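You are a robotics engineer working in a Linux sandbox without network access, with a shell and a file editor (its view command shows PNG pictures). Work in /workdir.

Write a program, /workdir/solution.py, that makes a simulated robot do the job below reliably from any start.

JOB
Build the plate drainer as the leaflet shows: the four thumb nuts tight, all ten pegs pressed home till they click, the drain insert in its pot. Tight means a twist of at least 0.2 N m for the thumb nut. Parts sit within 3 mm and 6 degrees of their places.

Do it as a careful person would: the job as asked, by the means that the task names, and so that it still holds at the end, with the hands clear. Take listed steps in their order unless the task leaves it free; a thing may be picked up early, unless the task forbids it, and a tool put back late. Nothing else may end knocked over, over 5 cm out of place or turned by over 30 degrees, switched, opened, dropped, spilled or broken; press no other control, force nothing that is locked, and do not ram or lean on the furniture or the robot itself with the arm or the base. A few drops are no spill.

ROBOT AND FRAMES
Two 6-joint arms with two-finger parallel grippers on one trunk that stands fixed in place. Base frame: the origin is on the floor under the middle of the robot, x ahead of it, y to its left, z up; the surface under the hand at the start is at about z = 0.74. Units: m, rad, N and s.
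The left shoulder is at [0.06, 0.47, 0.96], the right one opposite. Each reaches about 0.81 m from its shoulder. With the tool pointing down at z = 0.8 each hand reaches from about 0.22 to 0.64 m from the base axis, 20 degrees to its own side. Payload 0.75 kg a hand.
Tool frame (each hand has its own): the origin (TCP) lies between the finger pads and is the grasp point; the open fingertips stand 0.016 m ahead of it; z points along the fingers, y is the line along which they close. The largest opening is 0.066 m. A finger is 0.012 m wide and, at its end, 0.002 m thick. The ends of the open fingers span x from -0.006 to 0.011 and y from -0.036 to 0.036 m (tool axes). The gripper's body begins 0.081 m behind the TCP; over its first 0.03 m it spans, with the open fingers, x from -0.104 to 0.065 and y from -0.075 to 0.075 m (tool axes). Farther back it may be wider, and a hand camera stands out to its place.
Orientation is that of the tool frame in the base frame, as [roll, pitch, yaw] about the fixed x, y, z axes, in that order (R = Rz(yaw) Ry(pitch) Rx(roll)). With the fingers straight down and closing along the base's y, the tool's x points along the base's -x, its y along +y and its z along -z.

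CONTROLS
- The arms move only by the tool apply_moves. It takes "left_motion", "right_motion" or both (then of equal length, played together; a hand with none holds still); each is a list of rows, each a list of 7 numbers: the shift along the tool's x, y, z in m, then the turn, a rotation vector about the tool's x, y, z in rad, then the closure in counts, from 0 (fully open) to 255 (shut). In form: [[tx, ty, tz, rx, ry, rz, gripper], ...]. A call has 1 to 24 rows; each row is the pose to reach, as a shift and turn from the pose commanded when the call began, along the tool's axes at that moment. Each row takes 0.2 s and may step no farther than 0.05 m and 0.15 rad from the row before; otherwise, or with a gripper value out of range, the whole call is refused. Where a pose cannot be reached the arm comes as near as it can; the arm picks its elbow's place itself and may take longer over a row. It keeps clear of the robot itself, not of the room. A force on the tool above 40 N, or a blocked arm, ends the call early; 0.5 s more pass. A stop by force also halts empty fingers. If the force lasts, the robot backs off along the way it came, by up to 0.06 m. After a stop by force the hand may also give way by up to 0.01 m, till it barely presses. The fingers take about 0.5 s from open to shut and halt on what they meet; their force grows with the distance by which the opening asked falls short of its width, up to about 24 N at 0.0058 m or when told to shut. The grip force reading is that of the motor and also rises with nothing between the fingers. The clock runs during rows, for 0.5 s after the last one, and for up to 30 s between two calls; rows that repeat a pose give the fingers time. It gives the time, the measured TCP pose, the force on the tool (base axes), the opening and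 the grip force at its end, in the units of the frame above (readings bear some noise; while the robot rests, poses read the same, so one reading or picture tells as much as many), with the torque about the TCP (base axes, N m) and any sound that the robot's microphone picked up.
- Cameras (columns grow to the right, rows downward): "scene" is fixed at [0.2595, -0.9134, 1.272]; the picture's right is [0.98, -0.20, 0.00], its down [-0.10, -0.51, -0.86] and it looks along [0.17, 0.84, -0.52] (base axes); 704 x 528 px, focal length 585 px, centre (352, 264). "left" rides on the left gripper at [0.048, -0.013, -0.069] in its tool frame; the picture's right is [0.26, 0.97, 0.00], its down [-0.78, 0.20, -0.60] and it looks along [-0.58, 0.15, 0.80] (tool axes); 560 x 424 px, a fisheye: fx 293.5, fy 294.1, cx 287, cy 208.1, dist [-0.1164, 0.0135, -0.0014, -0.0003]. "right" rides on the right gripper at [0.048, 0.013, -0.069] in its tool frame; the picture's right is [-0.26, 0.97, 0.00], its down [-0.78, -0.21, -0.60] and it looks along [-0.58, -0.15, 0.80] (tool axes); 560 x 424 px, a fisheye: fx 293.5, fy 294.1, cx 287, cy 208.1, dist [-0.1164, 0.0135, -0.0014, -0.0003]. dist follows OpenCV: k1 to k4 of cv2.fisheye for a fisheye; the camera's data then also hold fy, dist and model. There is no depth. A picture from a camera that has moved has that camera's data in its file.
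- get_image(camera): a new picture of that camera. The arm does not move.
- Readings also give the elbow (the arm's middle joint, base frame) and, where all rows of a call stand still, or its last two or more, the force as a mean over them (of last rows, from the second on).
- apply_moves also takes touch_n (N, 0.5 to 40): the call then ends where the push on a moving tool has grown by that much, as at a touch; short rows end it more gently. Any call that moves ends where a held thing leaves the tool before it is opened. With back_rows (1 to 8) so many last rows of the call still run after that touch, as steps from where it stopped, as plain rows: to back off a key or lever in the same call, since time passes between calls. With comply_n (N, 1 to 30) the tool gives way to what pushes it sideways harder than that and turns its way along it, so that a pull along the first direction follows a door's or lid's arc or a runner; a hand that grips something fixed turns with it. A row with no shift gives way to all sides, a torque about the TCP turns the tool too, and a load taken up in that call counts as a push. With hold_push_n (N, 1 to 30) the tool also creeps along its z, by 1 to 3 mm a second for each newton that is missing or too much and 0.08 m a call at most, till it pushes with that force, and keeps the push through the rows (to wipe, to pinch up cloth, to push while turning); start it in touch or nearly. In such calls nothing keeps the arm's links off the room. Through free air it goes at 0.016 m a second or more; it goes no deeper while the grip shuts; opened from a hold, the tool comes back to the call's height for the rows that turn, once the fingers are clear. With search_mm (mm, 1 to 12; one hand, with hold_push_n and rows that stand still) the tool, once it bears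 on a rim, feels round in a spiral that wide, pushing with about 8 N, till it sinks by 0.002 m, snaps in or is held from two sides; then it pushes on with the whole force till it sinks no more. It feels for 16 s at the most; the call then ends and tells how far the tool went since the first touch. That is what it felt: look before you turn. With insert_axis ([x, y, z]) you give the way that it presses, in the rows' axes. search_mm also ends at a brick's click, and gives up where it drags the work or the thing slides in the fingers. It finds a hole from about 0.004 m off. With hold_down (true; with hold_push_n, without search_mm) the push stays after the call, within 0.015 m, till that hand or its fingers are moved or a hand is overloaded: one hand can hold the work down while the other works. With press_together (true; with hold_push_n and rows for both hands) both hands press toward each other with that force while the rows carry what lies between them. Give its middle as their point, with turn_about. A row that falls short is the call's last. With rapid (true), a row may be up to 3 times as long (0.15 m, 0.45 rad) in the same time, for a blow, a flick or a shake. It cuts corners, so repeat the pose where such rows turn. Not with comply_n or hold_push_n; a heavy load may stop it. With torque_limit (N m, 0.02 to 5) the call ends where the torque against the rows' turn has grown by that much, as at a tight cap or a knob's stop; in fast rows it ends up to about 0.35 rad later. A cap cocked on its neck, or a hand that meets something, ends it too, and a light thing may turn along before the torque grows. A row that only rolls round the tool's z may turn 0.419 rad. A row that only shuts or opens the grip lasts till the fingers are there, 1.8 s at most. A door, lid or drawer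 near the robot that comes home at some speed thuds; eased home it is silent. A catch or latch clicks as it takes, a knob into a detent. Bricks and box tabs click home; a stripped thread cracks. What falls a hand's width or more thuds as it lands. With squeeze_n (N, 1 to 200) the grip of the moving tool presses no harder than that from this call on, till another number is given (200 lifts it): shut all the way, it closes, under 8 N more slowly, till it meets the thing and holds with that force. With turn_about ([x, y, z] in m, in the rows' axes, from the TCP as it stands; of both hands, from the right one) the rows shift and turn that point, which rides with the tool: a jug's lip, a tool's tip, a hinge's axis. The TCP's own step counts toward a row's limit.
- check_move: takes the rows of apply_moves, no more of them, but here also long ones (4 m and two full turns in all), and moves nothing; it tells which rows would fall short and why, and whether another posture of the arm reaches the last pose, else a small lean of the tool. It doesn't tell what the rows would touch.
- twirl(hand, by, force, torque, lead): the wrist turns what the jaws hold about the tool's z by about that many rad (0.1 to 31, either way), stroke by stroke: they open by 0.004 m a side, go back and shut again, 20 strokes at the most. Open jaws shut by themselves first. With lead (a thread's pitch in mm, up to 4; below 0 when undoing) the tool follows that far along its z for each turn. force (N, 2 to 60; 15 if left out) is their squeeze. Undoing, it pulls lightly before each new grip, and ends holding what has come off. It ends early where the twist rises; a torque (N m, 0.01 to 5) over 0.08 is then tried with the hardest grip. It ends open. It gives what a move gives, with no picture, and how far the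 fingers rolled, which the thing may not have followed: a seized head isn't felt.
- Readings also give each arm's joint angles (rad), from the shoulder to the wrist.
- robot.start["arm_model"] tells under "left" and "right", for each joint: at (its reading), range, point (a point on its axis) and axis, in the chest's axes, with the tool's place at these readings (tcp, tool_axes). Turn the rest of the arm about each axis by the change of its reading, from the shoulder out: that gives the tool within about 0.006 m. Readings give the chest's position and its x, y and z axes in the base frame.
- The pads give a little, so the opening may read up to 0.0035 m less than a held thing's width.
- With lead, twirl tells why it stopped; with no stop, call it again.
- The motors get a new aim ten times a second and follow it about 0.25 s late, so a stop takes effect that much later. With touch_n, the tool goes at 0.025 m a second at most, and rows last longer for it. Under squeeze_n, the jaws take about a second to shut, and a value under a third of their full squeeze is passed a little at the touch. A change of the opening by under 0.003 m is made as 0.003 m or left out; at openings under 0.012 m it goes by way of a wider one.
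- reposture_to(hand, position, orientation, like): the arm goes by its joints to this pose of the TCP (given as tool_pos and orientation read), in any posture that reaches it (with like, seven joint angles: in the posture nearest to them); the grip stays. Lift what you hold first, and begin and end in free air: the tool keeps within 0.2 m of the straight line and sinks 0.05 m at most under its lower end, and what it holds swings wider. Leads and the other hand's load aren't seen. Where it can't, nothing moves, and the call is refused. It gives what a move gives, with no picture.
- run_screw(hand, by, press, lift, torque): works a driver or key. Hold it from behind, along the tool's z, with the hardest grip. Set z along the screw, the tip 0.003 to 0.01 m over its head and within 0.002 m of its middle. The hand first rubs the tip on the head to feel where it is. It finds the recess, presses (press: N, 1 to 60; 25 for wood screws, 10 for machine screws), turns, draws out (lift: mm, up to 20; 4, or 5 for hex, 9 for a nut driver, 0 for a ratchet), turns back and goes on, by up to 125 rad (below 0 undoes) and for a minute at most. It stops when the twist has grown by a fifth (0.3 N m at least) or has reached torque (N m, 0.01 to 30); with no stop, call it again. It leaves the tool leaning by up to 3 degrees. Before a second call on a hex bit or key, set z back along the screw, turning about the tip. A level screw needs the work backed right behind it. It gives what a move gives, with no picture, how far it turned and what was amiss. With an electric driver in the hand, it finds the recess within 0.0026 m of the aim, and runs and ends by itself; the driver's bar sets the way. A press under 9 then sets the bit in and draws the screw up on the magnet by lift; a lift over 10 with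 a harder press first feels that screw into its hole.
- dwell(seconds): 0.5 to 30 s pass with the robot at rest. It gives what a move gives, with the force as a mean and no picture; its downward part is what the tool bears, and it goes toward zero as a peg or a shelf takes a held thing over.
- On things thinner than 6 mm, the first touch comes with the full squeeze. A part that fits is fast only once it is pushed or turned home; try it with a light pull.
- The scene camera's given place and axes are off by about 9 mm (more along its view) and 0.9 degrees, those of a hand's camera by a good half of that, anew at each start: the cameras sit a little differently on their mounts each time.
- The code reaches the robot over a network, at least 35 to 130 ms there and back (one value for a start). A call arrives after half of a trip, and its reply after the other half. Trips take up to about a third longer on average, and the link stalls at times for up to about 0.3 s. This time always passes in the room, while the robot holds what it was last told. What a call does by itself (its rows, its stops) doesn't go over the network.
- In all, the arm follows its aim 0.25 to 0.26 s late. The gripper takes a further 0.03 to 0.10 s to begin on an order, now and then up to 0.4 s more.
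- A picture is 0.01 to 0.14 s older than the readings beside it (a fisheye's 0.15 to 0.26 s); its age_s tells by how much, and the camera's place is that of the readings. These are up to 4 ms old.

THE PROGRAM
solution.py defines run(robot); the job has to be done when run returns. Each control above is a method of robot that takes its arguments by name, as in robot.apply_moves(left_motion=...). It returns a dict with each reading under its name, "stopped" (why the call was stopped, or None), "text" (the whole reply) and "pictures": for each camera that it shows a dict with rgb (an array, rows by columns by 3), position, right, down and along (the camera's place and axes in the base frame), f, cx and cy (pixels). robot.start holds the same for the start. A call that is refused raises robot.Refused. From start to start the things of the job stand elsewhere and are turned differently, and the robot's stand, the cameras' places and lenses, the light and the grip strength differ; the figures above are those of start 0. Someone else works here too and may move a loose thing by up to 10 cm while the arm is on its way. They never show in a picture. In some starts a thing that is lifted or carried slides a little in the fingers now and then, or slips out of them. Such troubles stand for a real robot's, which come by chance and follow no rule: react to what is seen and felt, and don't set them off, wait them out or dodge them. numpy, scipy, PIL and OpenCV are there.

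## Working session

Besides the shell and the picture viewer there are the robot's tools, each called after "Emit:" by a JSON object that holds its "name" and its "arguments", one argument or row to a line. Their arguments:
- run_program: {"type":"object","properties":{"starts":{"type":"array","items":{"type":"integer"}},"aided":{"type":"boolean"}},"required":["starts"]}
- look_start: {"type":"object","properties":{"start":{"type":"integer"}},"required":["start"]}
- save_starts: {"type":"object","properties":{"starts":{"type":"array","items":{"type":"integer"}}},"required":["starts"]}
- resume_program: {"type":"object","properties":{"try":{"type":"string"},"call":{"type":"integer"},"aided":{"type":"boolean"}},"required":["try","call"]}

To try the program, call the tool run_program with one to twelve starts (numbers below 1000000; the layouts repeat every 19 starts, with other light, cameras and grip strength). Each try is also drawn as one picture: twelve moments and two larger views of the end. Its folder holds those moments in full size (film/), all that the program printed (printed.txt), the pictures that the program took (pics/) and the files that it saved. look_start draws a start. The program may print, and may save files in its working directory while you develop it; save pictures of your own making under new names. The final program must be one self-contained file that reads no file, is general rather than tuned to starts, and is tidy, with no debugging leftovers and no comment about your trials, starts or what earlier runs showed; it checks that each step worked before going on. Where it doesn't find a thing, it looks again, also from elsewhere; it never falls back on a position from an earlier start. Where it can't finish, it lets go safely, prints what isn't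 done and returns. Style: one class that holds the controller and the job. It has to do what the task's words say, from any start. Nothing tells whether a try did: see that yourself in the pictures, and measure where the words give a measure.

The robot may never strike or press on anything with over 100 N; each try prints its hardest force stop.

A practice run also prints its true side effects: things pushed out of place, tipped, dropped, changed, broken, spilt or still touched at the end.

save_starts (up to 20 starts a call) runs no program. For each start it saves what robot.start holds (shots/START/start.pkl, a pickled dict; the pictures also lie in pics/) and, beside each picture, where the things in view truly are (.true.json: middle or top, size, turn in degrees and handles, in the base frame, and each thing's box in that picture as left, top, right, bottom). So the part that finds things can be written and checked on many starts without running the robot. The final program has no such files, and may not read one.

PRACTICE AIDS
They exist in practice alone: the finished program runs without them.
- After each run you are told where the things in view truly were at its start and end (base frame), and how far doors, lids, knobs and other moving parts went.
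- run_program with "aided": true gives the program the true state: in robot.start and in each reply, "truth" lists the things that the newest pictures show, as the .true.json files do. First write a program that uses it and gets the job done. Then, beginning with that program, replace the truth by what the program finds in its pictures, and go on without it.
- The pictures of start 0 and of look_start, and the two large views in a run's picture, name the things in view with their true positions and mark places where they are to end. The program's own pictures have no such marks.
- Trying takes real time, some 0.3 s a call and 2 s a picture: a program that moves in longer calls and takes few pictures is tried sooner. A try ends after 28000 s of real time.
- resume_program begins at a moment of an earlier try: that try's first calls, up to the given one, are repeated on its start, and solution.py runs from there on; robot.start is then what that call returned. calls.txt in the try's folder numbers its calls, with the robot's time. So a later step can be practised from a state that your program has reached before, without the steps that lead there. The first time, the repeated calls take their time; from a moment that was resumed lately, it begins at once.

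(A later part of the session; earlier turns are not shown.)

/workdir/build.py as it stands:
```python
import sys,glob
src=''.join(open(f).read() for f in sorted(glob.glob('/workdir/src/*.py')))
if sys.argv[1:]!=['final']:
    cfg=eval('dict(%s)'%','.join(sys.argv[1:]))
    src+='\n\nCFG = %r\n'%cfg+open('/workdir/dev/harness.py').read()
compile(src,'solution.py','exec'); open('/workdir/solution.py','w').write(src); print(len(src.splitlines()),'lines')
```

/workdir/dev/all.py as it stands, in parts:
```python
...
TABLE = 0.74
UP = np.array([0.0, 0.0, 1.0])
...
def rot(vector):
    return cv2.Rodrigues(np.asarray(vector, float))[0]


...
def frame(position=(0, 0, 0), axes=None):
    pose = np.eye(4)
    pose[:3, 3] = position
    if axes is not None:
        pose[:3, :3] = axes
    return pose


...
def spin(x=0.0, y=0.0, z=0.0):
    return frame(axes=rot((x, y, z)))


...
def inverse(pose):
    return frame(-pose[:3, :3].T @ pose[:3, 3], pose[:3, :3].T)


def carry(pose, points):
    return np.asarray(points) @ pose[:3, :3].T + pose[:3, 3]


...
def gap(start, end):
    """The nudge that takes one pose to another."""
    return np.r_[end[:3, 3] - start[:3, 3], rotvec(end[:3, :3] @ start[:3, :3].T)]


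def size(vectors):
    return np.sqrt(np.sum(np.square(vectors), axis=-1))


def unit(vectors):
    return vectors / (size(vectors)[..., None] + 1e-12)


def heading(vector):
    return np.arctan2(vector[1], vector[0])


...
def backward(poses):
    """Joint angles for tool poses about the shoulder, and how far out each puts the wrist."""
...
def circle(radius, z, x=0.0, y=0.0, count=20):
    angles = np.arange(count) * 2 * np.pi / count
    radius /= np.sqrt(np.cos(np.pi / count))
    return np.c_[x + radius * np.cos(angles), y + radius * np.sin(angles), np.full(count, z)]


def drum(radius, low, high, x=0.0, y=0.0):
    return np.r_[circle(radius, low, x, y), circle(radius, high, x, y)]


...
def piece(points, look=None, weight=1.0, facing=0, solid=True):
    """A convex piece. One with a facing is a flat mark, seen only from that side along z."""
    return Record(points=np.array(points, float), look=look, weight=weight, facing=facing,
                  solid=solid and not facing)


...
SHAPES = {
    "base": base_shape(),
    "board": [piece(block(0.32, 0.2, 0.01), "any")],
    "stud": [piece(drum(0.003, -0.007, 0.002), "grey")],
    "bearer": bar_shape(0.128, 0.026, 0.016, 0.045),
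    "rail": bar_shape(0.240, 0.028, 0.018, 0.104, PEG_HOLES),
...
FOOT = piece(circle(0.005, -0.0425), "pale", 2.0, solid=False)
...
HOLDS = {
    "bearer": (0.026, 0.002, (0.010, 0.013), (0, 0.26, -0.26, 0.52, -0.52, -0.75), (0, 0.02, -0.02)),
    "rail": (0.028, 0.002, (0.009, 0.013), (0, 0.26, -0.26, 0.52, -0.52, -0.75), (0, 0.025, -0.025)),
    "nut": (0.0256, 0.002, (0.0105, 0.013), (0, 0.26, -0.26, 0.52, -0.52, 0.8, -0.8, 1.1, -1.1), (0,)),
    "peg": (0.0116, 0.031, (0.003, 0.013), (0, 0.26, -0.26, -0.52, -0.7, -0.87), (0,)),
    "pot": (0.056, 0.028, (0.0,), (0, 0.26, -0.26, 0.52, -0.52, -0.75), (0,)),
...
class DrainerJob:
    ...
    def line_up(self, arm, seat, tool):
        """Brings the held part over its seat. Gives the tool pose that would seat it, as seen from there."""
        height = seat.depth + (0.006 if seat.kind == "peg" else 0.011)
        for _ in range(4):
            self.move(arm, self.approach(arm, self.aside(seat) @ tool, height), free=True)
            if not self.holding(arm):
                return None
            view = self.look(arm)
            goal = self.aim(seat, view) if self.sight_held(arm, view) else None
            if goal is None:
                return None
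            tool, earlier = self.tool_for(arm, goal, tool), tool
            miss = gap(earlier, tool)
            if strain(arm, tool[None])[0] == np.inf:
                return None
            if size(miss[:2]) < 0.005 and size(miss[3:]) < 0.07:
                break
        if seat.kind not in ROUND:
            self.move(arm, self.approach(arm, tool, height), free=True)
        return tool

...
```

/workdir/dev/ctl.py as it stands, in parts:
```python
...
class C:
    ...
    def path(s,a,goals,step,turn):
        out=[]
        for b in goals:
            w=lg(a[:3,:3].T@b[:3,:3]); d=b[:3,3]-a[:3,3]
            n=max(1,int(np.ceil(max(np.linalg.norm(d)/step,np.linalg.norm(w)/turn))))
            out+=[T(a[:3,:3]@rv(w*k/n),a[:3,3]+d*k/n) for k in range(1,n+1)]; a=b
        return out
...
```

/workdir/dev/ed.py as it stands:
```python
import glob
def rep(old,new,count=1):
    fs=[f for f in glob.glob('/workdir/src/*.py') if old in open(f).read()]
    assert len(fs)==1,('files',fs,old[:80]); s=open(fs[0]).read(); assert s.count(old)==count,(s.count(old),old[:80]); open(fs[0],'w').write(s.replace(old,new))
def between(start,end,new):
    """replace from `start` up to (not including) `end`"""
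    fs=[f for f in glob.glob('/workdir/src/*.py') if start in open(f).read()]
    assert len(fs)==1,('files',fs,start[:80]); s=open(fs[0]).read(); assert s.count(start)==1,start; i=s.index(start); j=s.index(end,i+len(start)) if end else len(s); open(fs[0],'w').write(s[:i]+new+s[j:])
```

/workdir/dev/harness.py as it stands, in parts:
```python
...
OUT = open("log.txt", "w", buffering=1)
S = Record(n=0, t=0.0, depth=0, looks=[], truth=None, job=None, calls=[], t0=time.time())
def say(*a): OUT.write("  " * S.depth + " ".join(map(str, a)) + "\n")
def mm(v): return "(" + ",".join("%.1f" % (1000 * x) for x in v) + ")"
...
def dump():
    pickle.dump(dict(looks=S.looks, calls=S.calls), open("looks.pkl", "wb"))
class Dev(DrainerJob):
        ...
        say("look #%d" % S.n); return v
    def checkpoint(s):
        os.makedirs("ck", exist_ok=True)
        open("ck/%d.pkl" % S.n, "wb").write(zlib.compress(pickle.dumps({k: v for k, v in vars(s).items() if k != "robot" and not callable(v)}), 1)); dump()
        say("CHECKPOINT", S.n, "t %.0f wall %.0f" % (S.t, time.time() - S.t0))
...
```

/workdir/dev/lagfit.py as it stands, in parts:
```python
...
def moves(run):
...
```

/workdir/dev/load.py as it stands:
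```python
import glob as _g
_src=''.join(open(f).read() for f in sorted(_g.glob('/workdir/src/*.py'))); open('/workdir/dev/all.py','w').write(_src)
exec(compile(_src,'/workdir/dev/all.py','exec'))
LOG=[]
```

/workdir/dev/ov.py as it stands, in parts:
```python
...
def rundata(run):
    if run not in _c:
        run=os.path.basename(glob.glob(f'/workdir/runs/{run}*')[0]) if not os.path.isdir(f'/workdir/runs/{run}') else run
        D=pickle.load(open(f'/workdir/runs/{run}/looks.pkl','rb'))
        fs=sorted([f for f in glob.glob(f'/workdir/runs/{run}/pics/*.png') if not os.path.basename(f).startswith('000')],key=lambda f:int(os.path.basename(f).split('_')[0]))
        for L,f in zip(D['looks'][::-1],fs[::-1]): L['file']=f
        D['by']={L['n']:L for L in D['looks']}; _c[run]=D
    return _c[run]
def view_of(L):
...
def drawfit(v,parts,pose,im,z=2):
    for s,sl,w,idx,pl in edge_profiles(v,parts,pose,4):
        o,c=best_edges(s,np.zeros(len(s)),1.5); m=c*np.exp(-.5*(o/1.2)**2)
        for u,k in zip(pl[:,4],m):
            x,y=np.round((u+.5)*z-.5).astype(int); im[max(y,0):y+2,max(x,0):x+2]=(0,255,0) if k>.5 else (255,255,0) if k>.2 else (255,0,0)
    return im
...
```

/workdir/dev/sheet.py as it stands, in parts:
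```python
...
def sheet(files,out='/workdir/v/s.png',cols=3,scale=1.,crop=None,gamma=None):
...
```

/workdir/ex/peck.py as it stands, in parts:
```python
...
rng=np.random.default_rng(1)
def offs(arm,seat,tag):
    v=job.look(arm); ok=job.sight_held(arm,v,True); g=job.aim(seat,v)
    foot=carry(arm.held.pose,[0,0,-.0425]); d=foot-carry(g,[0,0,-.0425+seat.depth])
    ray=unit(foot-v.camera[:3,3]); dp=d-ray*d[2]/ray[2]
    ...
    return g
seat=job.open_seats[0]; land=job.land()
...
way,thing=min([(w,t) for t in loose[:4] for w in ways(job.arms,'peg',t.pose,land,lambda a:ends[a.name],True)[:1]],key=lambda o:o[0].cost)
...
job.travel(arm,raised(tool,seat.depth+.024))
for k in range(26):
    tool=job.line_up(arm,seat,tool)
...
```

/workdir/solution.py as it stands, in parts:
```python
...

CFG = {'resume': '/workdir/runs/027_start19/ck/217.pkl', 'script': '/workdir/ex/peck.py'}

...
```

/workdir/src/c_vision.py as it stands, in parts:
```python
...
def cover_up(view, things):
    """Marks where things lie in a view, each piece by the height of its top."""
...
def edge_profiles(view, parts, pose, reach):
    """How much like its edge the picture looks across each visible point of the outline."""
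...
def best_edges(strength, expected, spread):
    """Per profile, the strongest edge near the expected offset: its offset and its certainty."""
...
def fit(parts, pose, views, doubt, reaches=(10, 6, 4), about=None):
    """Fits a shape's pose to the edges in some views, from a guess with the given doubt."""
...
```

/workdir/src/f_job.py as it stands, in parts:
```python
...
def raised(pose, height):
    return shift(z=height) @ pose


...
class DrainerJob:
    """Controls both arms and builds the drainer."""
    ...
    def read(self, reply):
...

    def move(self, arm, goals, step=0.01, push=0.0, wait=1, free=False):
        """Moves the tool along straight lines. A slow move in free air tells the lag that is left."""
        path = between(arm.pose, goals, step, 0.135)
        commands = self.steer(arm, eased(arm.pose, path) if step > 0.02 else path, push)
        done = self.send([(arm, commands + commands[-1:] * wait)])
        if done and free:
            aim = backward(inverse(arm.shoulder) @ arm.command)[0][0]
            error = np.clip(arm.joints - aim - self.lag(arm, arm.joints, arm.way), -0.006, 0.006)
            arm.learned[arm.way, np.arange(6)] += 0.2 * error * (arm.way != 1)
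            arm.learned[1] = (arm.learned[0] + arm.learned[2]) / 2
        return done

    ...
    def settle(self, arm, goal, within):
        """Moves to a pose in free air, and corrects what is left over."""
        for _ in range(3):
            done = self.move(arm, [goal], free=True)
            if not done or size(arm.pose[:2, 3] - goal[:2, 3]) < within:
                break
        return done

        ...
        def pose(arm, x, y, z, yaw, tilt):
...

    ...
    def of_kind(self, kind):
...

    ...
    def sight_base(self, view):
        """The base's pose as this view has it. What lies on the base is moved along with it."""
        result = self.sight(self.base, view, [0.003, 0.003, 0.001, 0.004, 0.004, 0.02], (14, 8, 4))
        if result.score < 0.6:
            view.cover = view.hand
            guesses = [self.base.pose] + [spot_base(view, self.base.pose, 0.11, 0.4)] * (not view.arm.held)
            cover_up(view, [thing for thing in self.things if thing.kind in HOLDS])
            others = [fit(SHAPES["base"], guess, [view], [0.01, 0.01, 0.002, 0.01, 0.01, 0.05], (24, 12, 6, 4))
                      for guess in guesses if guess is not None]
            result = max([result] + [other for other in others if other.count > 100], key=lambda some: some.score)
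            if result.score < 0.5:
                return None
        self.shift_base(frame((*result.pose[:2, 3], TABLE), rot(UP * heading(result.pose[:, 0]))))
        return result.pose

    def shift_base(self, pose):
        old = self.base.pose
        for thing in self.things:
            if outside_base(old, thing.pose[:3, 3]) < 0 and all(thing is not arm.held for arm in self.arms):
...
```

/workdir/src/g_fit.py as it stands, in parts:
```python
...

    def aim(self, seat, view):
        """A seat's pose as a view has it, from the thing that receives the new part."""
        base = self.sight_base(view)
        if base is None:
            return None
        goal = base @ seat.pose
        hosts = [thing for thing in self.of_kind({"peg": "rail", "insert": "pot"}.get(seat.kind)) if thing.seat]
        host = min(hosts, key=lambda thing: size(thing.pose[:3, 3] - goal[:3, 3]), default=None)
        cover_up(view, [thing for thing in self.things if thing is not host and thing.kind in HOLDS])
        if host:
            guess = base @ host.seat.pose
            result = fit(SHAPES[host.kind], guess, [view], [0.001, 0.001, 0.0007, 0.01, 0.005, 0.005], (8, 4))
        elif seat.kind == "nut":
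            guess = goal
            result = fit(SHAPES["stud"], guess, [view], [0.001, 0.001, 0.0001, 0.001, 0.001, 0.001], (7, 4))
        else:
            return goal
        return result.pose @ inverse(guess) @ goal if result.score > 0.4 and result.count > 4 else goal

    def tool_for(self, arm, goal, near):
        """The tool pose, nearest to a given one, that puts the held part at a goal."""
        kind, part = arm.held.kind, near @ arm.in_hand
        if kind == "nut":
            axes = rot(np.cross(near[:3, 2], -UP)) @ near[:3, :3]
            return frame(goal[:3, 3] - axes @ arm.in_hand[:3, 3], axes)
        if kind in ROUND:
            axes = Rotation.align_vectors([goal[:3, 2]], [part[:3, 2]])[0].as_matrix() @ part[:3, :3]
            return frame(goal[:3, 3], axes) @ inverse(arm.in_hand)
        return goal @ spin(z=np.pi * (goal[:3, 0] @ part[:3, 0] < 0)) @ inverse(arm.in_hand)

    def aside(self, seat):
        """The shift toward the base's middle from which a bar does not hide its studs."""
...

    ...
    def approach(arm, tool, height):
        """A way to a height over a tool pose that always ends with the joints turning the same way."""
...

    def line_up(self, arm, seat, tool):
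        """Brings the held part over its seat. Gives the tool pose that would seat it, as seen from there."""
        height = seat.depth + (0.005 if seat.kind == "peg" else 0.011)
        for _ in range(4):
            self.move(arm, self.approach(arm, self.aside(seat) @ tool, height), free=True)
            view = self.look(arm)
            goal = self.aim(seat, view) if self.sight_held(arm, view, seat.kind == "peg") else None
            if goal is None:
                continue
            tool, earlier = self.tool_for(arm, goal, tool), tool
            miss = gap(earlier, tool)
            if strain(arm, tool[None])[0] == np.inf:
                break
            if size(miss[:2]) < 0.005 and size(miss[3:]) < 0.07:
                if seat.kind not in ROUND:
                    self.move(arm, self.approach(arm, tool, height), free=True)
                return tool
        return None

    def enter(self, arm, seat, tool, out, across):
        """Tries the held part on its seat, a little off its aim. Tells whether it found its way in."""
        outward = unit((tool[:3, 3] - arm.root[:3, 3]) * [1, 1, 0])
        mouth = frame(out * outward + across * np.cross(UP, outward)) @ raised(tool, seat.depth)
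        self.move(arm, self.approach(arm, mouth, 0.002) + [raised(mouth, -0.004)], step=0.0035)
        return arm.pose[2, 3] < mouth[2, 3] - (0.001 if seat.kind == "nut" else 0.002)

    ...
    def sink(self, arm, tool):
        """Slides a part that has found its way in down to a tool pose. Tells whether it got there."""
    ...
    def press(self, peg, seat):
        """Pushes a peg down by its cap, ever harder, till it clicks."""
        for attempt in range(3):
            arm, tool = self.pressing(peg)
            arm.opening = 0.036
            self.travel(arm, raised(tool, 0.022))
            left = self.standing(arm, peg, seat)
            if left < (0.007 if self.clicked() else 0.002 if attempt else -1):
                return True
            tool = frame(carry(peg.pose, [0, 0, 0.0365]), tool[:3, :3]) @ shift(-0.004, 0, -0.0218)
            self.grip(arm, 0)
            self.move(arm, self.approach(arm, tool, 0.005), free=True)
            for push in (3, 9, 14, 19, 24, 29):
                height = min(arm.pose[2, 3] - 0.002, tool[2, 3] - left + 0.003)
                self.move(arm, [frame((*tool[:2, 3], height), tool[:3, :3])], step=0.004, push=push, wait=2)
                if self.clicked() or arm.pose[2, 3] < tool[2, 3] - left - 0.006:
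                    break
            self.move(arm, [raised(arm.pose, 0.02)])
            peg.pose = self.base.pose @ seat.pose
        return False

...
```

Emit:
{"name": "resume_program", "arguments": {
  "try": "027_start19",
  "call": 217
}}

```text
start 19: the program ran to its end; ended at 369 s after 33 calls; force stops 0; side effects: drainer peg0 is still touched; picture: runs/030_start19/film.png
truly, at the start (base frame, m): drainer base middle [0.523, -0.039, 0.764], turned -96.0 degrees; short bearer middle [0.327, -0.031, 0.748], turned 66.0 degrees; peg rail middle [0.477, 0.285, 0.759], turned -2.0 degrees; short bearer middle [0.554, 0.216, 0.758], turned -2.0 degrees; peg rail middle [0.52, 0.363, 0.759], turned 11.0 degrees; cutlery pot middle [0.312, -0.386, 0.786], turned 99.0 degrees; drain insert middle [0.354, -0.294, 0.8], turned 57.0 degrees; thumb nut middle [0.447, -0.513, 0.747], turned -42.0 degrees; thumb nut middle [0.337, -0.21, 0.747], turned -84.0 degrees; thumb nut middle [0.608, -0.245, 0.751], turned -2.0 degrees; thumb nut middle [0.396, -0.486, 0.747], turned 95.0 degrees; plate peg middle [0.425, -0.279, 0.792], turned -90.0 degrees; plate peg middle [0.425, -0.317, 0.792], turned -90.0 degrees; plate peg middle [0.425, -0.355, 0.792], turned -90.0 degrees; plate peg middle [0.425, -0.393, 0.792], turned -90.0 degrees; plate peg middle [0.425, -0.431, 0.792], turned -90.0 degrees
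truly, at the end (base frame, m): drainer base middle [0.379, -0.022, 0.764], turned -91.0 degrees; short bearer middle [0.377, -0.088, 0.754], turned -1.0 degrees; peg rail middle [0.335, 0.017, 0.771], turned -91.0 degrees; short bearer middle [0.381, 0.121, 0.754], turned -1.0 degrees; peg rail middle [0.424, 0.015, 0.771], turned -91.0 degrees; cutlery pot middle [0.312, -0.386, 0.786], turned 99.0 degrees; drain insert middle [0.354, -0.294, 0.8], turned 57.0 degrees; thumb nut middle [0.447, -0.513, 0.747], turned -42.0 degrees; thumb nut middle [0.337, -0.21, 0.747], turned -84.0 degrees; thumb nut middle [0.608, -0.245, 0.751], turned -2.0 degrees; thumb nut middle [0.423, -0.089, 0.787], turned 116.0 degrees; plate peg middle [0.426, 0.082, 0.822], turned 144.0 degrees; plate peg middle [0.425, -0.317, 0.792], turned -90.0 degrees; plate peg middle [0.425, -0.355, 0.792], turned -90.0 degrees; plate peg middle [0.425, -0.393, 0.792], turned -90.0 degrees; plate peg middle [0.425, -0.431, 0.792], turned -90.0 degrees
calls 250 sim 368 wall 88
```

```bash
cd /workdir && grep -v -e '^ *<' runs/030_start19/log.txt | sed 's/^ *//' | cut -c1-170 | tail -62; ./py dev/ov.py 030_start19 228 230 233 235 240 245 -c 3 -s .6 2>&1 | tail -1
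```

```text
X   down (-0.1,2.5,1.7)
look #232
- sight_held right True = True [18 fits s0.84 n88 d(0.4,-0.0,-0.6) r(0.9,21.1,-0.4)]
- sight_base  = (375.9,-20.3,739.9)l0 [1 fits s0.76 n82 d(0.1,0.1,-0.1) r(-0.3,-0.0,-0.5)]
- aim peg 1 of the far row = (422.6,80.2,808.6)l0 [2 fits s0.76 n82 d(0.1,0.1,-0.1) r(-0.3,-0.0,-0.5)]
X   touch True d (-3.0,0.7,2.3) plane (-2.1,1.7) axis (30.1,15.7) inhand (3.5,0.9,-0.4) 0.513
> line_up right peg 1 of the far row (424.4,81.9,841.4)l27
#233 355.0 app R4 (422.2,82.5,857.1) s0.577 q5=-0.02 F[-9, -12, 2] Tz-0.01 w10.6
look #234
- sight_held right True = True [18 fits s0.92 n89 d(0.1,0.1,-0.0) r(-1.9,2.8,1.0)]
- sight_base  = (375.7,-20.6,739.9)l0 [1 fits s0.74 n83 d(-0.3,-0.3,-0.1) r(-0.3,0.1,-1.9)]
- aim peg 1 of the far row = (422.5,80.0,808.5)l0 [2 fits s0.74 n83 d(-0.3,-0.3,-0.1) r(-0.3,0.1,-1.9)]
#235 357.0 app R6 (425.7,84.4,856.5) s0.570 q5=-0.00 F[7, 11, 9] Tz0.06 w10.6
X 1 aim (-0.0,0.0) hover (0.9,2.2,1.6)
look #236
- sight_held right True = True [18 fits s0.74 n110 d(1.5,1.0,-1.2) r(-29.0,74.0,18.5)]
- sight_base  = (375.7,-20.1,739.9)l0 [1 fits s0.77 n77 d(0.0,0.5,-0.1) r(-0.5,-0.0,1.7)]
- aim peg 1 of the far row = (422.5,80.3,808.5)l0 [2 fits s0.77 n77 d(0.0,0.5,-0.1) r(-0.5,-0.0,1.7)]
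X   hover True d (-3.8,-1.1,2.0) plane (-3.0,-0.2) axis (65.9,42.7) inhand (3.0,0.8,-0.3) 0.590
#237 358.4 app R3 (425.2,83.8,856.3) s0.568 q5=-0.01 F[5, 10, -1] Tz-0.02 w10.6
X   down (0.3,1.5,1.4)
look #238
- sight_held right True = True [18 fits s0.86 n97 d(-0.2,-0.0,0.1) r(-4.4,-4.6,2.1)]
- sight_base  = (376.0,-20.2,739.9)l0 [1 fits s0.78 n79 d(0.3,-0.0,-0.1) r(-0.5,-0.5,1.1)]
- aim peg 1 of the far row = (422.7,80.2,808.6)l0 [2 fits s0.78 n79 d(0.3,-0.0,-0.1) r(-0.5,-0.5,1.1)]
X   touch True d (-4.2,-0.9,1.7) plane (-3.5,-0.1) axis (64.2,32.9) inhand (3.0,0.6,-0.3) 0.585
> line_up right peg 1 of the far row (424.9,82.3,840.9)l29
#239 360.1 app R4 (426.3,80.9,856.6) s0.569 q5=-0.02 F[-5, -8, 3] Tz-0.00 w10.6
look #240
- sight_held right True = True [18 fits s0.86 n98 d(-0.1,-0.0,0.2) r(-0.3,-0.8,-0.4)]
- sight_base  = (375.9,-20.3,739.8)l0 [1 fits s0.76 n80 d(-0.1,-0.1,-0.2) r(-0.8,-0.1,0.2)]
- aim peg 1 of the far row = (422.6,80.1,808.3)l0 [2 fits s0.76 n80 d(-0.1,-0.1,-0.2) r(-0.8,-0.1,0.2)]
#241 361.7 app R4 (425.5,81.2,856.3) s0.554 q5=0.01 F[6, 13, 8] Tz0.11 w10.6
look #242
- sight_held right True = True [18 fits s0.81 n99 d(0.4,-0.1,-1.0) r(2.0,20.2,-2.1)]
- sight_base  = (375.7,-20.3,739.8)l0 [1 fits s0.79 n75 d(-0.2,-0.0,-0.2) r(-0.8,-0.2,-0.5)]
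- aim peg 1 of the far row = (422.8,80.2,808.0)l0 [2 fits s0.79 n75 d(-0.2,-0.0,-0.2) r(-0.8,-0.2,-0.5)]
#243 363.7 app R6 (424.2,83.8,856.1) s0.546 q5=0.02 F[6, 11, 8] Tz-0.00 w10.6
X 2 aim (-0.0,-0.0) hover (-0.3,1.9,1.9)
look #244
- sight_held right True = True [18 fits s0.76 n105 d(0.5,-1.1,-0.4) r(24.4,40.0,-21.5)]
- sight_base  = (376.0,-20.2,739.8)l0 [1 fits s0.77 n74 d(0.3,0.1,-0.2) r(-0.7,-0.6,1.4)]
- aim peg 1 of the far row = (422.8,80.3,808.1)l0 [2 fits s0.77 n74 d(0.3,0.1,-0.2) r(-0.7,-0.6,1.4)]
X   hover True d (0.8,-2.1,1.8) plane (1.8,-1.1) axis (-10.1,62.2) inhand (2.0,0.6,0.1) 0.694
#245 365.2 app R3 (424.8,84.3,856.0) s0.545 q5=0.03 F[-1, 2, 7] Tz0.08 w10.6
X   down (0.2,2.0,1.8)
look #246
- sight_held right True = True [18 fits s0.88 n104 d(0.4,0.1,-0.3) r(-0.7,16.0,1.0)]
- sight_base  = (375.6,-20.1,739.7)l0 [1 fits s0.77 n74 d(-0.4,0.1,-0.3) r(-0.5,-0.3,-3.2)]
- aim peg 1 of the far row = (422.9,80.3,808.1)l0 [2 fits s0.77 n74 d(-0.4,0.1,-0.3) r(-0.5,-0.3,-3.2)]
X   touch True d (0.7,-2.0,1.7) plane (1.6,-1.1) axis (0.4,70.8) inhand (1.8,0.6,0.4) 0.712
> line_up right peg 1 of the far row (424.6,82.2,840.1)l36
#247 366.8 app R4 (424.2,83.2,855.5) s0.546 q5=0.03 F[4, 7, 6] Tz-0.05 w10.3
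look #248
- sight_held right True = True [18 fits s0.88 n102 d(0.5,0.0,-0.8) r(1.2,19.2,-0.9)]
- sight_base  = (375.9,-20.2,739.7)l0 [1 fits s0.78 n73 d(0.2,-0.2,-0.3) r(-1.1,-0.4,2.4)]
- aim peg 1 of the far row = (422.8,80.3,808.1)l0 [2 fits s0.78 n73 d(0.2,-0.2,-0.3) r(-1.1,-0.4,2.4)]
#249 368.5 app R4 (423.7,82.5,855.5) s0.531 q5=-0.05 F[5, 8, 6] Tz0.02 w10.6
look #250
- sight_held right True = True [18 fits s0.76 n105 d(-0.1,0.3,0.0) r(-8.9,27.0,8.4)]
- sight_base  = (375.6,-20.6,740.0)l0 [1 fits s0.73 n68 d(-0.3,-0.3,-0.0) r(0.1,-0.2,-1.4)]
- aim peg 1 of the far row = (422.5,80.0,808.6)l0 [2 fits s0.73 n68 d(-0.3,-0.3,-0.0) r(0.1,-0.2,-1.4)]
KeyError: 233
```

```bash
cd /workdir && grep -v -e '^ *<' -e sight_base -e "look #" runs/030_start19/log.txt | sed 's/^ *//' | cut -c1-150 | head -24; cat > dev/t5.py <<'E'
import sys; sys.path.insert(0,'dev')
from ov import *
D=rundata('030_start19')
def peg(R=.0058,top=.0425,low=.026,r=.005,ft=-.0425,H=.006):
    dome=[circle(R*np.cos(a), top-H+H*np.sin(a),count=24) for a in (0,.3,.6,.9,1.2,1.5)]
    return [piece(np.vstack([circle(R,low,count=24)]+dome),"green"),piece(drum(r,ft,low),"any",.3),piece(circle(r,ft),"pale",2.,solid=False)]
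ims=[]
for kw in (dict(),dict(R=.006),dict(R=.006,low=.025),dict(R=.006,low=.0265),dict(R=.006,ft=-.0415),dict(R=.0059,ft=-.0415)):
  P=peg(**kw); o=[]; res=[]
  for n in (232,236,238,242,244,246,248,250):
    L=D['by'][n]; v=view_of(L); own=Record(lens=v.lens,rgb=v.rgb,cover=v.hand,camera=L['mount'])
    pf=max([f for f in L['fits'] if f['kind']is None],key=lambda f:f['score']); rail=[f for f in L['fits'] if f['kind']=='rail'][-1]['pose']
    r=fit(P,pf['pose'],[own],[.004,.002,.004,.04,.05,.04],(6,4,4,4),np.array([.003,0,.008]))
    foot=carry(inverse(rail)@L['pose']@r.pose,[0,0,-.0425]); o.append([foot[2]*1000-9,r.score,*carry(r.pose,[0,0,.031])*1000])
    row={}
    for s,sl,wt,idx,pl in edge_profiles(own,P,r.pose,4):
        of,ce=best_edges(s,np.zeros(len(s)),2.); nz=unit(sl[:,:3])@r.pose[:3,2]; ok=ce>.5
        for name,sel in (('side',abs(nz)<.3),('up',nz>.5),('dn',nz<-.4)):
            if (ok&sel).sum()>2: row[int(idx[0]),name]=np.mean(of[ok&sel])
    res.append(row)
    if not kw and n in (232,244):
        z=5; im=cv2.resize((255*(cv2.imread(L['file'])[...,::-1]/255)**.6).astype(np.uint8),None,fx=z,fy=z,interpolation=cv2.INTER_CUBIC)
        ims.append(drawfit(own,P,r.pose,im,z)[:1300,1000:1700])
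  print(kw,np.mean(o,0),'sd',np.std(o,0)[0],{k:round(float(np.mean([x[k] for x in res if k in x])),2) for k in res[0]})
sheet(ims,'v/s.png',2,.9)
E
./py dev/t5.py
```

```text
> pick peg@(421.3,-278.6,792.6) l0 right a-0.52 r0.0 o30 c2.7
> travel right (419.4,-278.6,870.2)l29
#218 335.2 app R17 (420.3,-279.0,867.6) s0.504 q5=-2.73 F[2, 1, 3] Tz0.03 w50.4
- sight_loose peg@(421.3,-278.6,792.6) l0 = None [1 fits s0.70 n89 d(1.1,-0.7,0.6) r(-0.2,-0.9,-0.9)]
#220 336.8 app R2 (421.8,-280.3,857.2) s0.503 q5=-2.74 F[2, 0, 4] Tz0.02 w29.2
#221 337.8 app R2 (421.1,-280.3,856.9) s0.503 q5=-2.74 F[9, 4, -3] Tz-0.01 w29.2
#222 339.2 app R4 (421.2,-279.5,827.1) s0.499 q5=-2.76 F[2, 0, 3] Tz-0.02 w29.2
#223 340.0 app R1 (421.1,-279.5,827.0) s0.498 q5=-2.75 F[-1, -1, 1] Tz-0.00 w10.6
#224 342.0 app R7 (421.7,-279.1,866.6) s0.503 q5=-2.74 F[-2, -1, -5] Tz0.02 w10.6
> travel right (423.6,80.8,880.3)l29
#225 346.7 app R20 (421.9,81.6,877.0) s0.570 q5=-0.01 F[-8, -12, 0] Tz0.04 w10.6
#226 348.1 app R4 (422.3,82.2,876.9) s0.570 q5=-0.01 F[-7, -12, 0] Tz0.01 w10.6
> line_up right peg 1 of the far row (423.6,80.8,842.3)l29
#227 349.7 app R5 (420.7,79.4,856.3) s0.564 q5=-0.01 F[2, 4, 3] Tz-0.02 w10.6
- sight_held right True = True [18 fits s0.72 n91 d(0.1,0.4,-0.2) r(5.1,16.9,-1.7)]
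- aim peg 1 of the far row = (422.1,80.0,808.5)l0 [2 fits s0.76 n81 d(-0.2,1.1,-0.2) r(-0.5,0.2,-0.4)]
#229 351.9 app R7 (421.8,81.0,857.4) s0.574 q5=-0.02 F[-6, -10, 6] Tz0.02 w10.6
X 0 aim (0.0,0.0) hover (-2.5,-0.9,2.0)
- sight_held right True = True [18 fits s0.89 n85 d(-0.4,0.4,-0.3) r(-11.3,-24.5,5.6)]
- aim peg 1 of the far row = (422.4,80.1,808.4)l0 [2 fits s0.76 n85 d(0.3,-0.1,-0.2) r(-0.6,-0.1,0.1)]
X   hover True d (-2.9,0.8,2.7) plane (-1.8,2.1) axis (-4.2,-33.2) inhand (3.8,0.9,-0.4) 0.441
#231 353.3 app R3 (424.3,84.4,857.1) s0.576 q5=-0.02 F[-5, -8, 5] Tz0.03 w10.6
X   down (-0.1,2.5,1.7)
- sight_held right True = True [18 fits s0.84 n88 d(0.4,-0.0,-0.6) r(0.9,21.1,-0.4)]
{} [1.74 0.74 2.33 0.64 0.02] sd 0.411123645641343 {(0, 'up'): -0.01, (0, 'dn'): -0.01, (1, 'side'): 0.19, (1, 'up'): -0.47, (1, 'dn'): -0.06, (2, 'side'): 0.77, (2, 'dn'): -0.04}
{'R': 0.006} [1.64 0.73 2.09 0.6  0.32] sd 0.38138342446854046 {(0, 'up'): -0.13, (0, 'dn'): -0.04, (1, 'side'): 0.21, (1, 'up'): -0.04, (1, 'dn'): -0.08, (2, 'side'): 0.77, (2, 'dn'): -0.04}
{'R': 0.006, 'low': 0.025} [ 1.72  0.64  2.48  0.7  -0.08] sd 0.41321109474189094 {(0, 'up'): -0.07, (1, 'side'): 0.17, (1, 'up'): 0.36, (1, 'dn'): -0.07, (2, 'side'): 0.77, (2, 'dn'): -0.05}
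{'R': 0.006, 'low': 0.0265} [ 1.82  0.73  3.06  0.88 -0.66] sd 0.4572831965336504 {(0, 'up'): 0.03, (0, 'dn'): 0.07, (1, 'side'): 0.12, (1, 'up'): -0.29, (1, 'dn'): -0.1, (2, 'side'): 0.8, (2, 'dn'): -0.05}
{'R': 0.006, 'ft': -0.0415} [1.7  0.74 2.16 0.63 0.25] sd 0.3692521512536495 {(0, 'up'): -0.13, (0, 'dn'): -0.06, (1, 'side'): 0.14, (1, 'up'): -0.36, (1, 'dn'): -0.05, (2, 'side'): 0.57, (2, 'dn'): -0.03}
{'R': 0.0059, 'ft': -0.0415} [1.74 0.75 2.28 0.64 0.12] sd 0.3841493844467317 {(0, 'up'): -0.05, (0, 'dn'): -0.04, (1, 'side'): 0.12, (1, 'up'): -0.4, (1, 'dn'): -0.05, (2, 'side'): 0.57, (2, 'dn'): -0.03}
```

View /workdir/v/s.png

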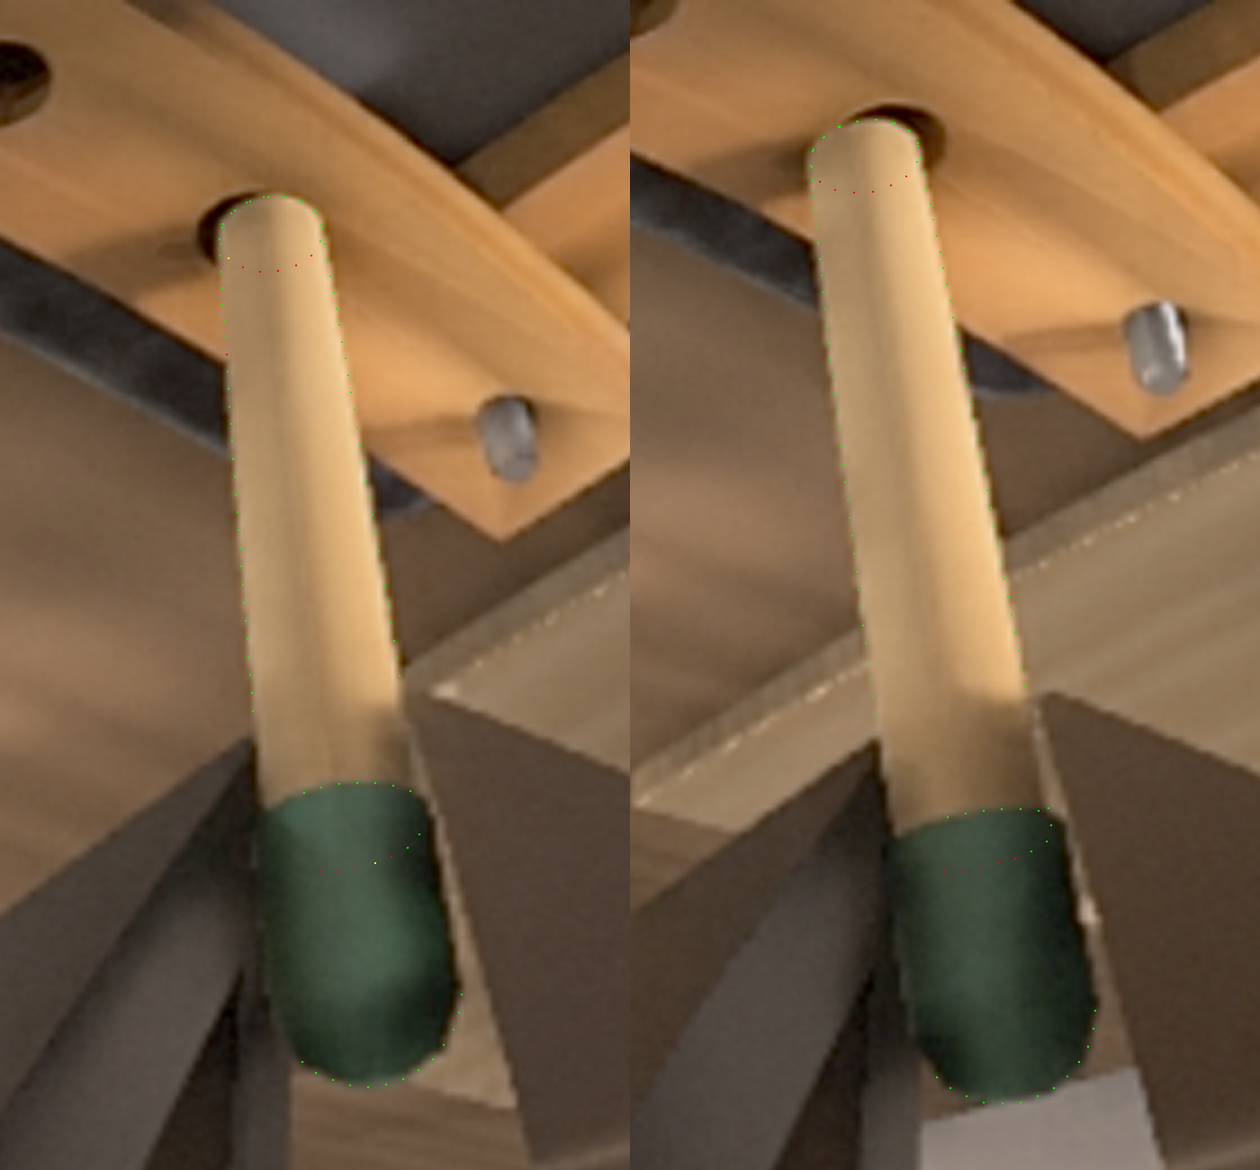

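```bash
cd /workdir && cat > dev/t6.py <<'E'
import sys; sys.path.insert(0,'dev')
from ov import *
for run,ns in (('030_start19',(228,230,232,236,238,242,244,246,248,250)),('029_start19',(227,262,288,294,301,309,348,372))):
  D=rundata(run)
  for n in ns:
    L=D['by'][n]; v=view_of(L); own=Record(lens=v.lens,rgb=v.rgb,cover=v.hand,camera=L['mount'])
    pads=np.array([.003,0,.008]); pf=max([f for f in L['fits'] if f['kind'] in (None,'peg')],key=lambda f:f['score'])
    r=max((fit(SHAPES['peg']+[FOOT],frame(pads)@spin(y=p)@frame(-pads)@pf['pose'],[own],[.002,.0007,.002,.02,.05,.02],about=pads) for p in np.arange(-.4,.41,.05)),key=lambda r:r.score)
    peg=L['pose']@r.pose; foot=carry(peg,[0,0,-.0425])
    rf=[f for f in L['fits'] if f['kind']=='rail'][-1]
    things=[t for t in v.things if t.kind in HOLDS and not(t.kind=='rail' and size(t.pose[:3,3]-rf['pose'][:3,3])<.02)]
    for t in things:
        if t.held: t.pose=peg
    cover_up(v,things); o='%d old %s'%(n,carry(inverse(rf['pose']),foot)*1000-[0,0,9])
    for d in ([.001,.001,.003,.01,.005,.005],[.003,.003,.003,.01,.01,.01]):
        q=fit(SHAPES['rail'],rf['pose'],[v],d,(8,4,4),about=foot); o+=' | %s s%.2f n%d dz%.1f'%(carry(inverse(q.pose),foot)*1000-[0,0,9],q.score,q.count,1000*(q.pose[2,3]-.771))
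    print(o)
E
./py dev/t6.py
```

```text
228 old [-63.91  -1.18   0.82] | [-64.01  -0.36  -0.95] s0.75 n138 dz1.5 | [-64.17  -0.13  -1.31] s0.76 n138 dz1.9
230 old [-65.2   -2.96   2.68] | [-65.33  -2.75   2.14] s0.74 n145 dz0.5 | [-65.48  -2.2    0.77] s0.76 n144 dz1.6
232 old [-65.12  -3.05   2.25] | [-65.36  -2.69   1.47] s0.72 n134 dz0.8 | [-65.48  -2.29   0.53] s0.73 n136 dz1.6
236 old [-63.35  -3.78   1.84] | [-63.66  -2.9    0.07] s0.71 n128 dz1.6 | [-63.84  -2.41  -0.86] s0.74 n129 dz2.5
238 old [-63.53  -4.13   1.69] | [-63.85  -3.34   0.06] s0.68 n130 dz1.4 | [-64.03  -2.95  -0.63] s0.70 n129 dz2.2
242 old [-60.19  -1.26   2.42] | [-60.31  -1.27   2.41] s0.63 n115 dz-0.5 | [-61.     0.46  -0.49] s0.71 n117 dz2.3
244 old [-62.46   0.84   1.79] | [-62.69   0.85   1.72] s0.62 n110 dz-0.4 | [-63.58   2.79  -1.27] s0.69 n111 dz2.5
246 old [-62.5    0.76   1.69] | [-62.78   0.75   1.71] s0.61 n110 dz-0.6 | [-63.6    2.62  -1.16] s0.68 n110 dz2.2
248 old [-59.26  -0.57   1.7 ] | [-59.43  -0.53   1.62] s0.63 n112 dz-0.4 | [-60.21   1.15  -0.95] s0.69 n113 dz2.1
250 old [-63.85  -3.31   0.88] | [-63.97  -3.13   0.55] s0.61 n106 dz0.1 | [-64.47  -2.52  -0.28] s0.61 n105 dz1.0
227 old [-62.87   1.12   4.34] | [-63.42   1.73   3.56] s0.70 n133 dz0.4 | [-63.71   2.29   2.38] s0.73 n133 dz1.5
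262 old [-0.44  1.74  3.55] | [-1.44  1.79  3.73] s0.84 n160 dz0.5 | [-1.61  1.88  3.51] s0.84 n160 dz0.7
288 old [0.91 1.87 4.7 ] | [0.1  1.9  4.96] s0.83 n161 dz0.5 | [-0.04  1.99  4.75] s0.83 n160 dz0.7
294 old [ 0.93 -3.23  4.79] | [ 0.09 -3.24  4.97] s0.83 n157 dz0.4 | [-0.17 -3.13  4.68] s0.83 n157 dz0.7
301 old [ 6.41 -5.78  5.34] | [ 5.48 -5.76  5.49] s0.82 n151 dz0.4 | [ 5.26 -5.64  5.2 ] s0.83 n151 dz0.7
309 old [ 0.38 -1.32  5.93] | [-0.49 -1.27  6.  ] s0.74 n158 dz0.5 | [-0.69 -1.14  5.71] s0.74 n159 dz0.8
348 old [-3.22  0.99  3.74] | [-4.09  1.07  3.8 ] s0.86 n162 dz0.5 | [-4.24  1.19  3.53] s0.87 n161 dz0.8
372 old [62.96  0.85  6.12] | [62.82  0.83  6.35] s0.82 n142 dz0.5 | [62.8   0.84  6.32] s0.82 n142 dz0.5
```

```bash
cd /workdir && cat > dev/e1.py <<'E'
from ed import *
between('''    def aim(self, seat, view):''','''    def tool_for(self, arm, goal, near):''','''    def aim(self, seat, view):
        """A seat's pose as a view has it, from the thing that receives the new part."""
        base = self.sight_base(view)
        goal = (self.base.pose if base is None else base) @ seat.pose
        hosts = self.of_kind({"nut": "rail", "peg": "rail", "insert": "pot"}.get(seat.kind))
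        host = min((thing for thing in hosts if thing.seat), default=None,
                   key=lambda thing: size(thing.seat.pose[:3, 3] - seat.pose[:3, 3]))
        cover_up(view, [thing for thing in self.things if thing is not host and thing.kind in HOLDS])
        if host:
            guess = goal @ inverse(seat.pose) @ host.seat.pose
            best = max((fit(SHAPES[host.kind], raised(guess, height), [view], [0.002] * 3 + [0.008] * 3, (8, 4, 4),
                            carry(goal, [0, 0, -0.03])) for height in (0, 0.002, -0.002)), key=lambda some: some.score)
            if best.score > 0.45 and best.count > 40:
                base = best.pose @ inverse(host.seat.pose)
                goal = base @ seat.pose
                if host.kind == "rail":
                    self.shift_base(base)
        if seat.kind == "nut":
            stud = fit(SHAPES["stud"], goal, [view], [0.0007, 0.0007, 0.0001, 0.001, 0.001, 0.001], (6, 4))
            goal = stud.pose if stud.score > 0.4 and stud.count > 4 else goal
        return None if base is None else goal

''')
rep('''        self.shift_base(frame((*result.pose[:2, 3], TABLE), rot(UP * heading(result.pose[:, 0]))))
        return result.pose

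    def shift_base(self, pose):
        old = self.base.pose
''','''        self.shift_base(result.pose)
        return result.pose

    def shift_base(self, pose):
        old, pose = self.base.pose, frame((*pose[:2, 3], TABLE), rot(UP * heading(pose[:, 0])))
''')
rep('''[0.003, 0.003, 0.001, 0.004, 0.004, 0.02], (14, 8, 4))''','''[0.003, 0.003, 0.0018, 0.005, 0.005, 0.02], (14, 8, 4))''')
rep('''"stud": [piece(drum(0.003, -0.007, 0.002), "grey")]''','''"stud": [piece(drum(0.0028, -0.007, 0.002), "grey")]''')
rep('''    def move(self, arm, goals, step=0.01, push=0.0, wait=1, free=False):
        """Moves the tool along straight lines. A slow move in free air tells the lag that is left."""''','''    def move(self, arm, goals, step=0.01, push=0.0, wait=1, learn=0.0):
        """Moves the tool along straight lines. In free air, a share of the lag that is left is learnt."""''')
rep('''        if done and free:''','''        if done and learn:''')
rep('''0.2 * error * (arm.way != 1)''','''learn * error * (arm.way != 1)''')
rep('''self.move(arm, [goal], free=True)''','''self.move(arm, [goal], learn=0.3)''')
rep('''self.aside(seat) @ tool, height), free=True)''','''self.aside(seat) @ tool, height), step=0.006, learn=0.6)''')
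rep('''self.approach(arm, tool, height), free=True)''','''self.approach(arm, tool, height), learn=0.4)''')
rep('''self.approach(arm, tool, 0.005), free=True)''','''self.approach(arm, tool, 0.005), learn=0.6)''')
rep('''self.approach(arm, mouth, 0.002) + [raised(mouth, -0.004)], step=0.0035)''','''self.approach(arm, mouth, 0.004) + [raised(mouth, -0.004)], step=0.0045)''')
rep('''(0.005 if seat.kind == "peg" else 0.011)''','''(0.006 if seat.kind == "peg" else 0.011)''')
E
./py dev/e1.py; python3 - <<'E'
s=open('/workdir/dev/harness.py').read()
s=s.replace('''    def checkpoint(s):''','''    def move(s, arm, goals, **k):
        q0 = arm.joints; r = DrainerJob.move(s, arm, goals, **k); e = gap(goals[-1], arm.pose)
        S.moves.append(dict(n=S.n, arm=arm.name, q0=q0, q=arm.joints, aim=backward(inverse(arm.shoulder) @ arm.command)[0][0], want=backward(inverse(arm.root) @ goals[-1])[0][0] - arm.offsets, way=arm.way, k=k, e=e, done=r, held=arm.held and arm.held.kind))
        say("   e" + mm(e[:3]), "".join(map(str, arm.way))); return r
    def checkpoint(s):''')
s=s.replace("calls=[], t0","calls=[], moves=[], t0").replace("calls=S.calls)","calls=S.calls, moves=S.moves)")
open('/workdir/dev/harness.py','w').write(s)
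s=open('/workdir/ex/peck.py').read()
i=s.index('for k in range(26)')
s=s[:i]+'''for k in range(22):
    tool=job.line_up(arm,seat,tool)
    if tool is None: break
    o=np.r_[rng.uniform(-1,1,2)*(0 if k<12 else .0015),0]
    mouth=frame(o)@raised(tool,seat.depth)
    job.move(arm,job.approach(arm,mouth,.004)+[raised(mouth,-.004)],step=.0045)
    say('X',k,'aim',mm(o[:2]),'down',mm(arm.pose[:3,3]-mouth[:3,3]))
    keep=arm.in_hand; offs(arm,seat,'  touch')
    if arm.pose[2,3]<mouth[2,3]-.002:
        arm.in_hand=keep; r=job.sink(arm,raised(tool,.005)); say('X','  sunk',r,mm(arm.pose[:3,3]-mouth[:3,3]))
        job.move(arm,[raised(arm.pose,tool[2,3]+seat.depth+.008-arm.pose[2,3])],step=.006)
'''
open('/workdir/ex/peck.py','w').write(s)
E
cat > dev/lg <<'E'
#!/bin/bash
# lg RUN FROMPATTERN [lines] : compact log
awk -v p="$2" '$0~p{f=1} f' /workdir/runs/$1/log.txt | grep -v -e '^ *<' -e '> travel' -e '> let_go' -e '> wiggle' -e '^ *look #' | sed 's/^ *//; s/ app / /; s/ q5=/ q/; s/, /,/g' | sed -e ':a' -e 'N;$!ba' -e 's/\ne(/ e(/g' | cut -c1-${4:-150} | head -${3:-60}
E
python3 build.py "resume='/workdir/runs/027_start19/ck/217.pkl'" "script='/workdir/ex/peck.py'"
```

```text
1865 lines
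```

Emit:
{"name": "resume_program", "arguments": {
  "try": "027_start19",
  "call": 217
}}

```text
start 19: the program ran to its end; ended at 393 s after 50 calls; force stops 0; side effects: drainer peg0 is still touched; picture: runs/031_start19/film.png
truly, at the start (base frame, m): drainer base middle [0.523, -0.039, 0.764], turned -96.0 degrees; short bearer middle [0.327, -0.031, 0.748], turned 66.0 degrees; peg rail middle [0.477, 0.285, 0.759], turned -2.0 degrees; short bearer middle [0.554, 0.216, 0.758], turned -2.0 degrees; peg rail middle [0.52, 0.363, 0.759], turned 11.0 degrees; cutlery pot middle [0.312, -0.386, 0.786], turned 99.0 degrees; drain insert middle [0.354, -0.294, 0.8], turned 57.0 degrees; thumb nut middle [0.447, -0.513, 0.747], turned -42.0 degrees; thumb nut middle [0.337, -0.21, 0.747], turned -84.0 degrees; thumb nut middle [0.608, -0.245, 0.751], turned -2.0 degrees; thumb nut middle [0.396, -0.486, 0.747], turned 95.0 degrees; plate peg middle [0.425, -0.279, 0.792], turned -90.0 degrees; plate peg middle [0.425, -0.317, 0.792], turned -90.0 degrees; plate peg middle [0.425, -0.355, 0.792], turned -90.0 degrees; plate peg middle [0.425, -0.393, 0.792], turned -90.0 degrees; plate peg middle [0.425, -0.431, 0.792], turned -90.0 degrees
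truly, at the end (base frame, m): drainer base middle [0.379, -0.022, 0.764], turned -91.0 degrees; short bearer middle [0.377, -0.088, 0.754], turned -1.0 degrees; peg rail middle [0.335, 0.017, 0.771], turned -91.0 degrees; short bearer middle [0.381, 0.121, 0.754], turned -1.0 degrees; peg rail middle [0.424, 0.015, 0.771], turned -91.0 degrees; cutlery pot middle [0.312, -0.386, 0.786], turned 99.0 degrees; drain insert middle [0.354, -0.294, 0.8], turned 57.0 degrees; thumb nut middle [0.447, -0.513, 0.747], turned -42.0 degrees; thumb nut middle [0.337, -0.21, 0.747], turned -84.0 degrees; thumb nut middle [0.608, -0.245, 0.751], turned -2.0 degrees; thumb nut middle [0.423, -0.089, 0.787], turned 116.0 degrees; plate peg middle [0.425, 0.08, 0.829], turned 146.0 degrees; plate peg middle [0.425, -0.317, 0.792], turned -90.0 degrees; plate peg middle [0.425, -0.355, 0.792], turned -90.0 degrees; plate peg middle [0.425, -0.393, 0.792], turned -90.0 degrees; plate peg middle [0.425, -0.431, 0.792], turned -90.0 degrees
calls 267 sim 393 wall 193
```

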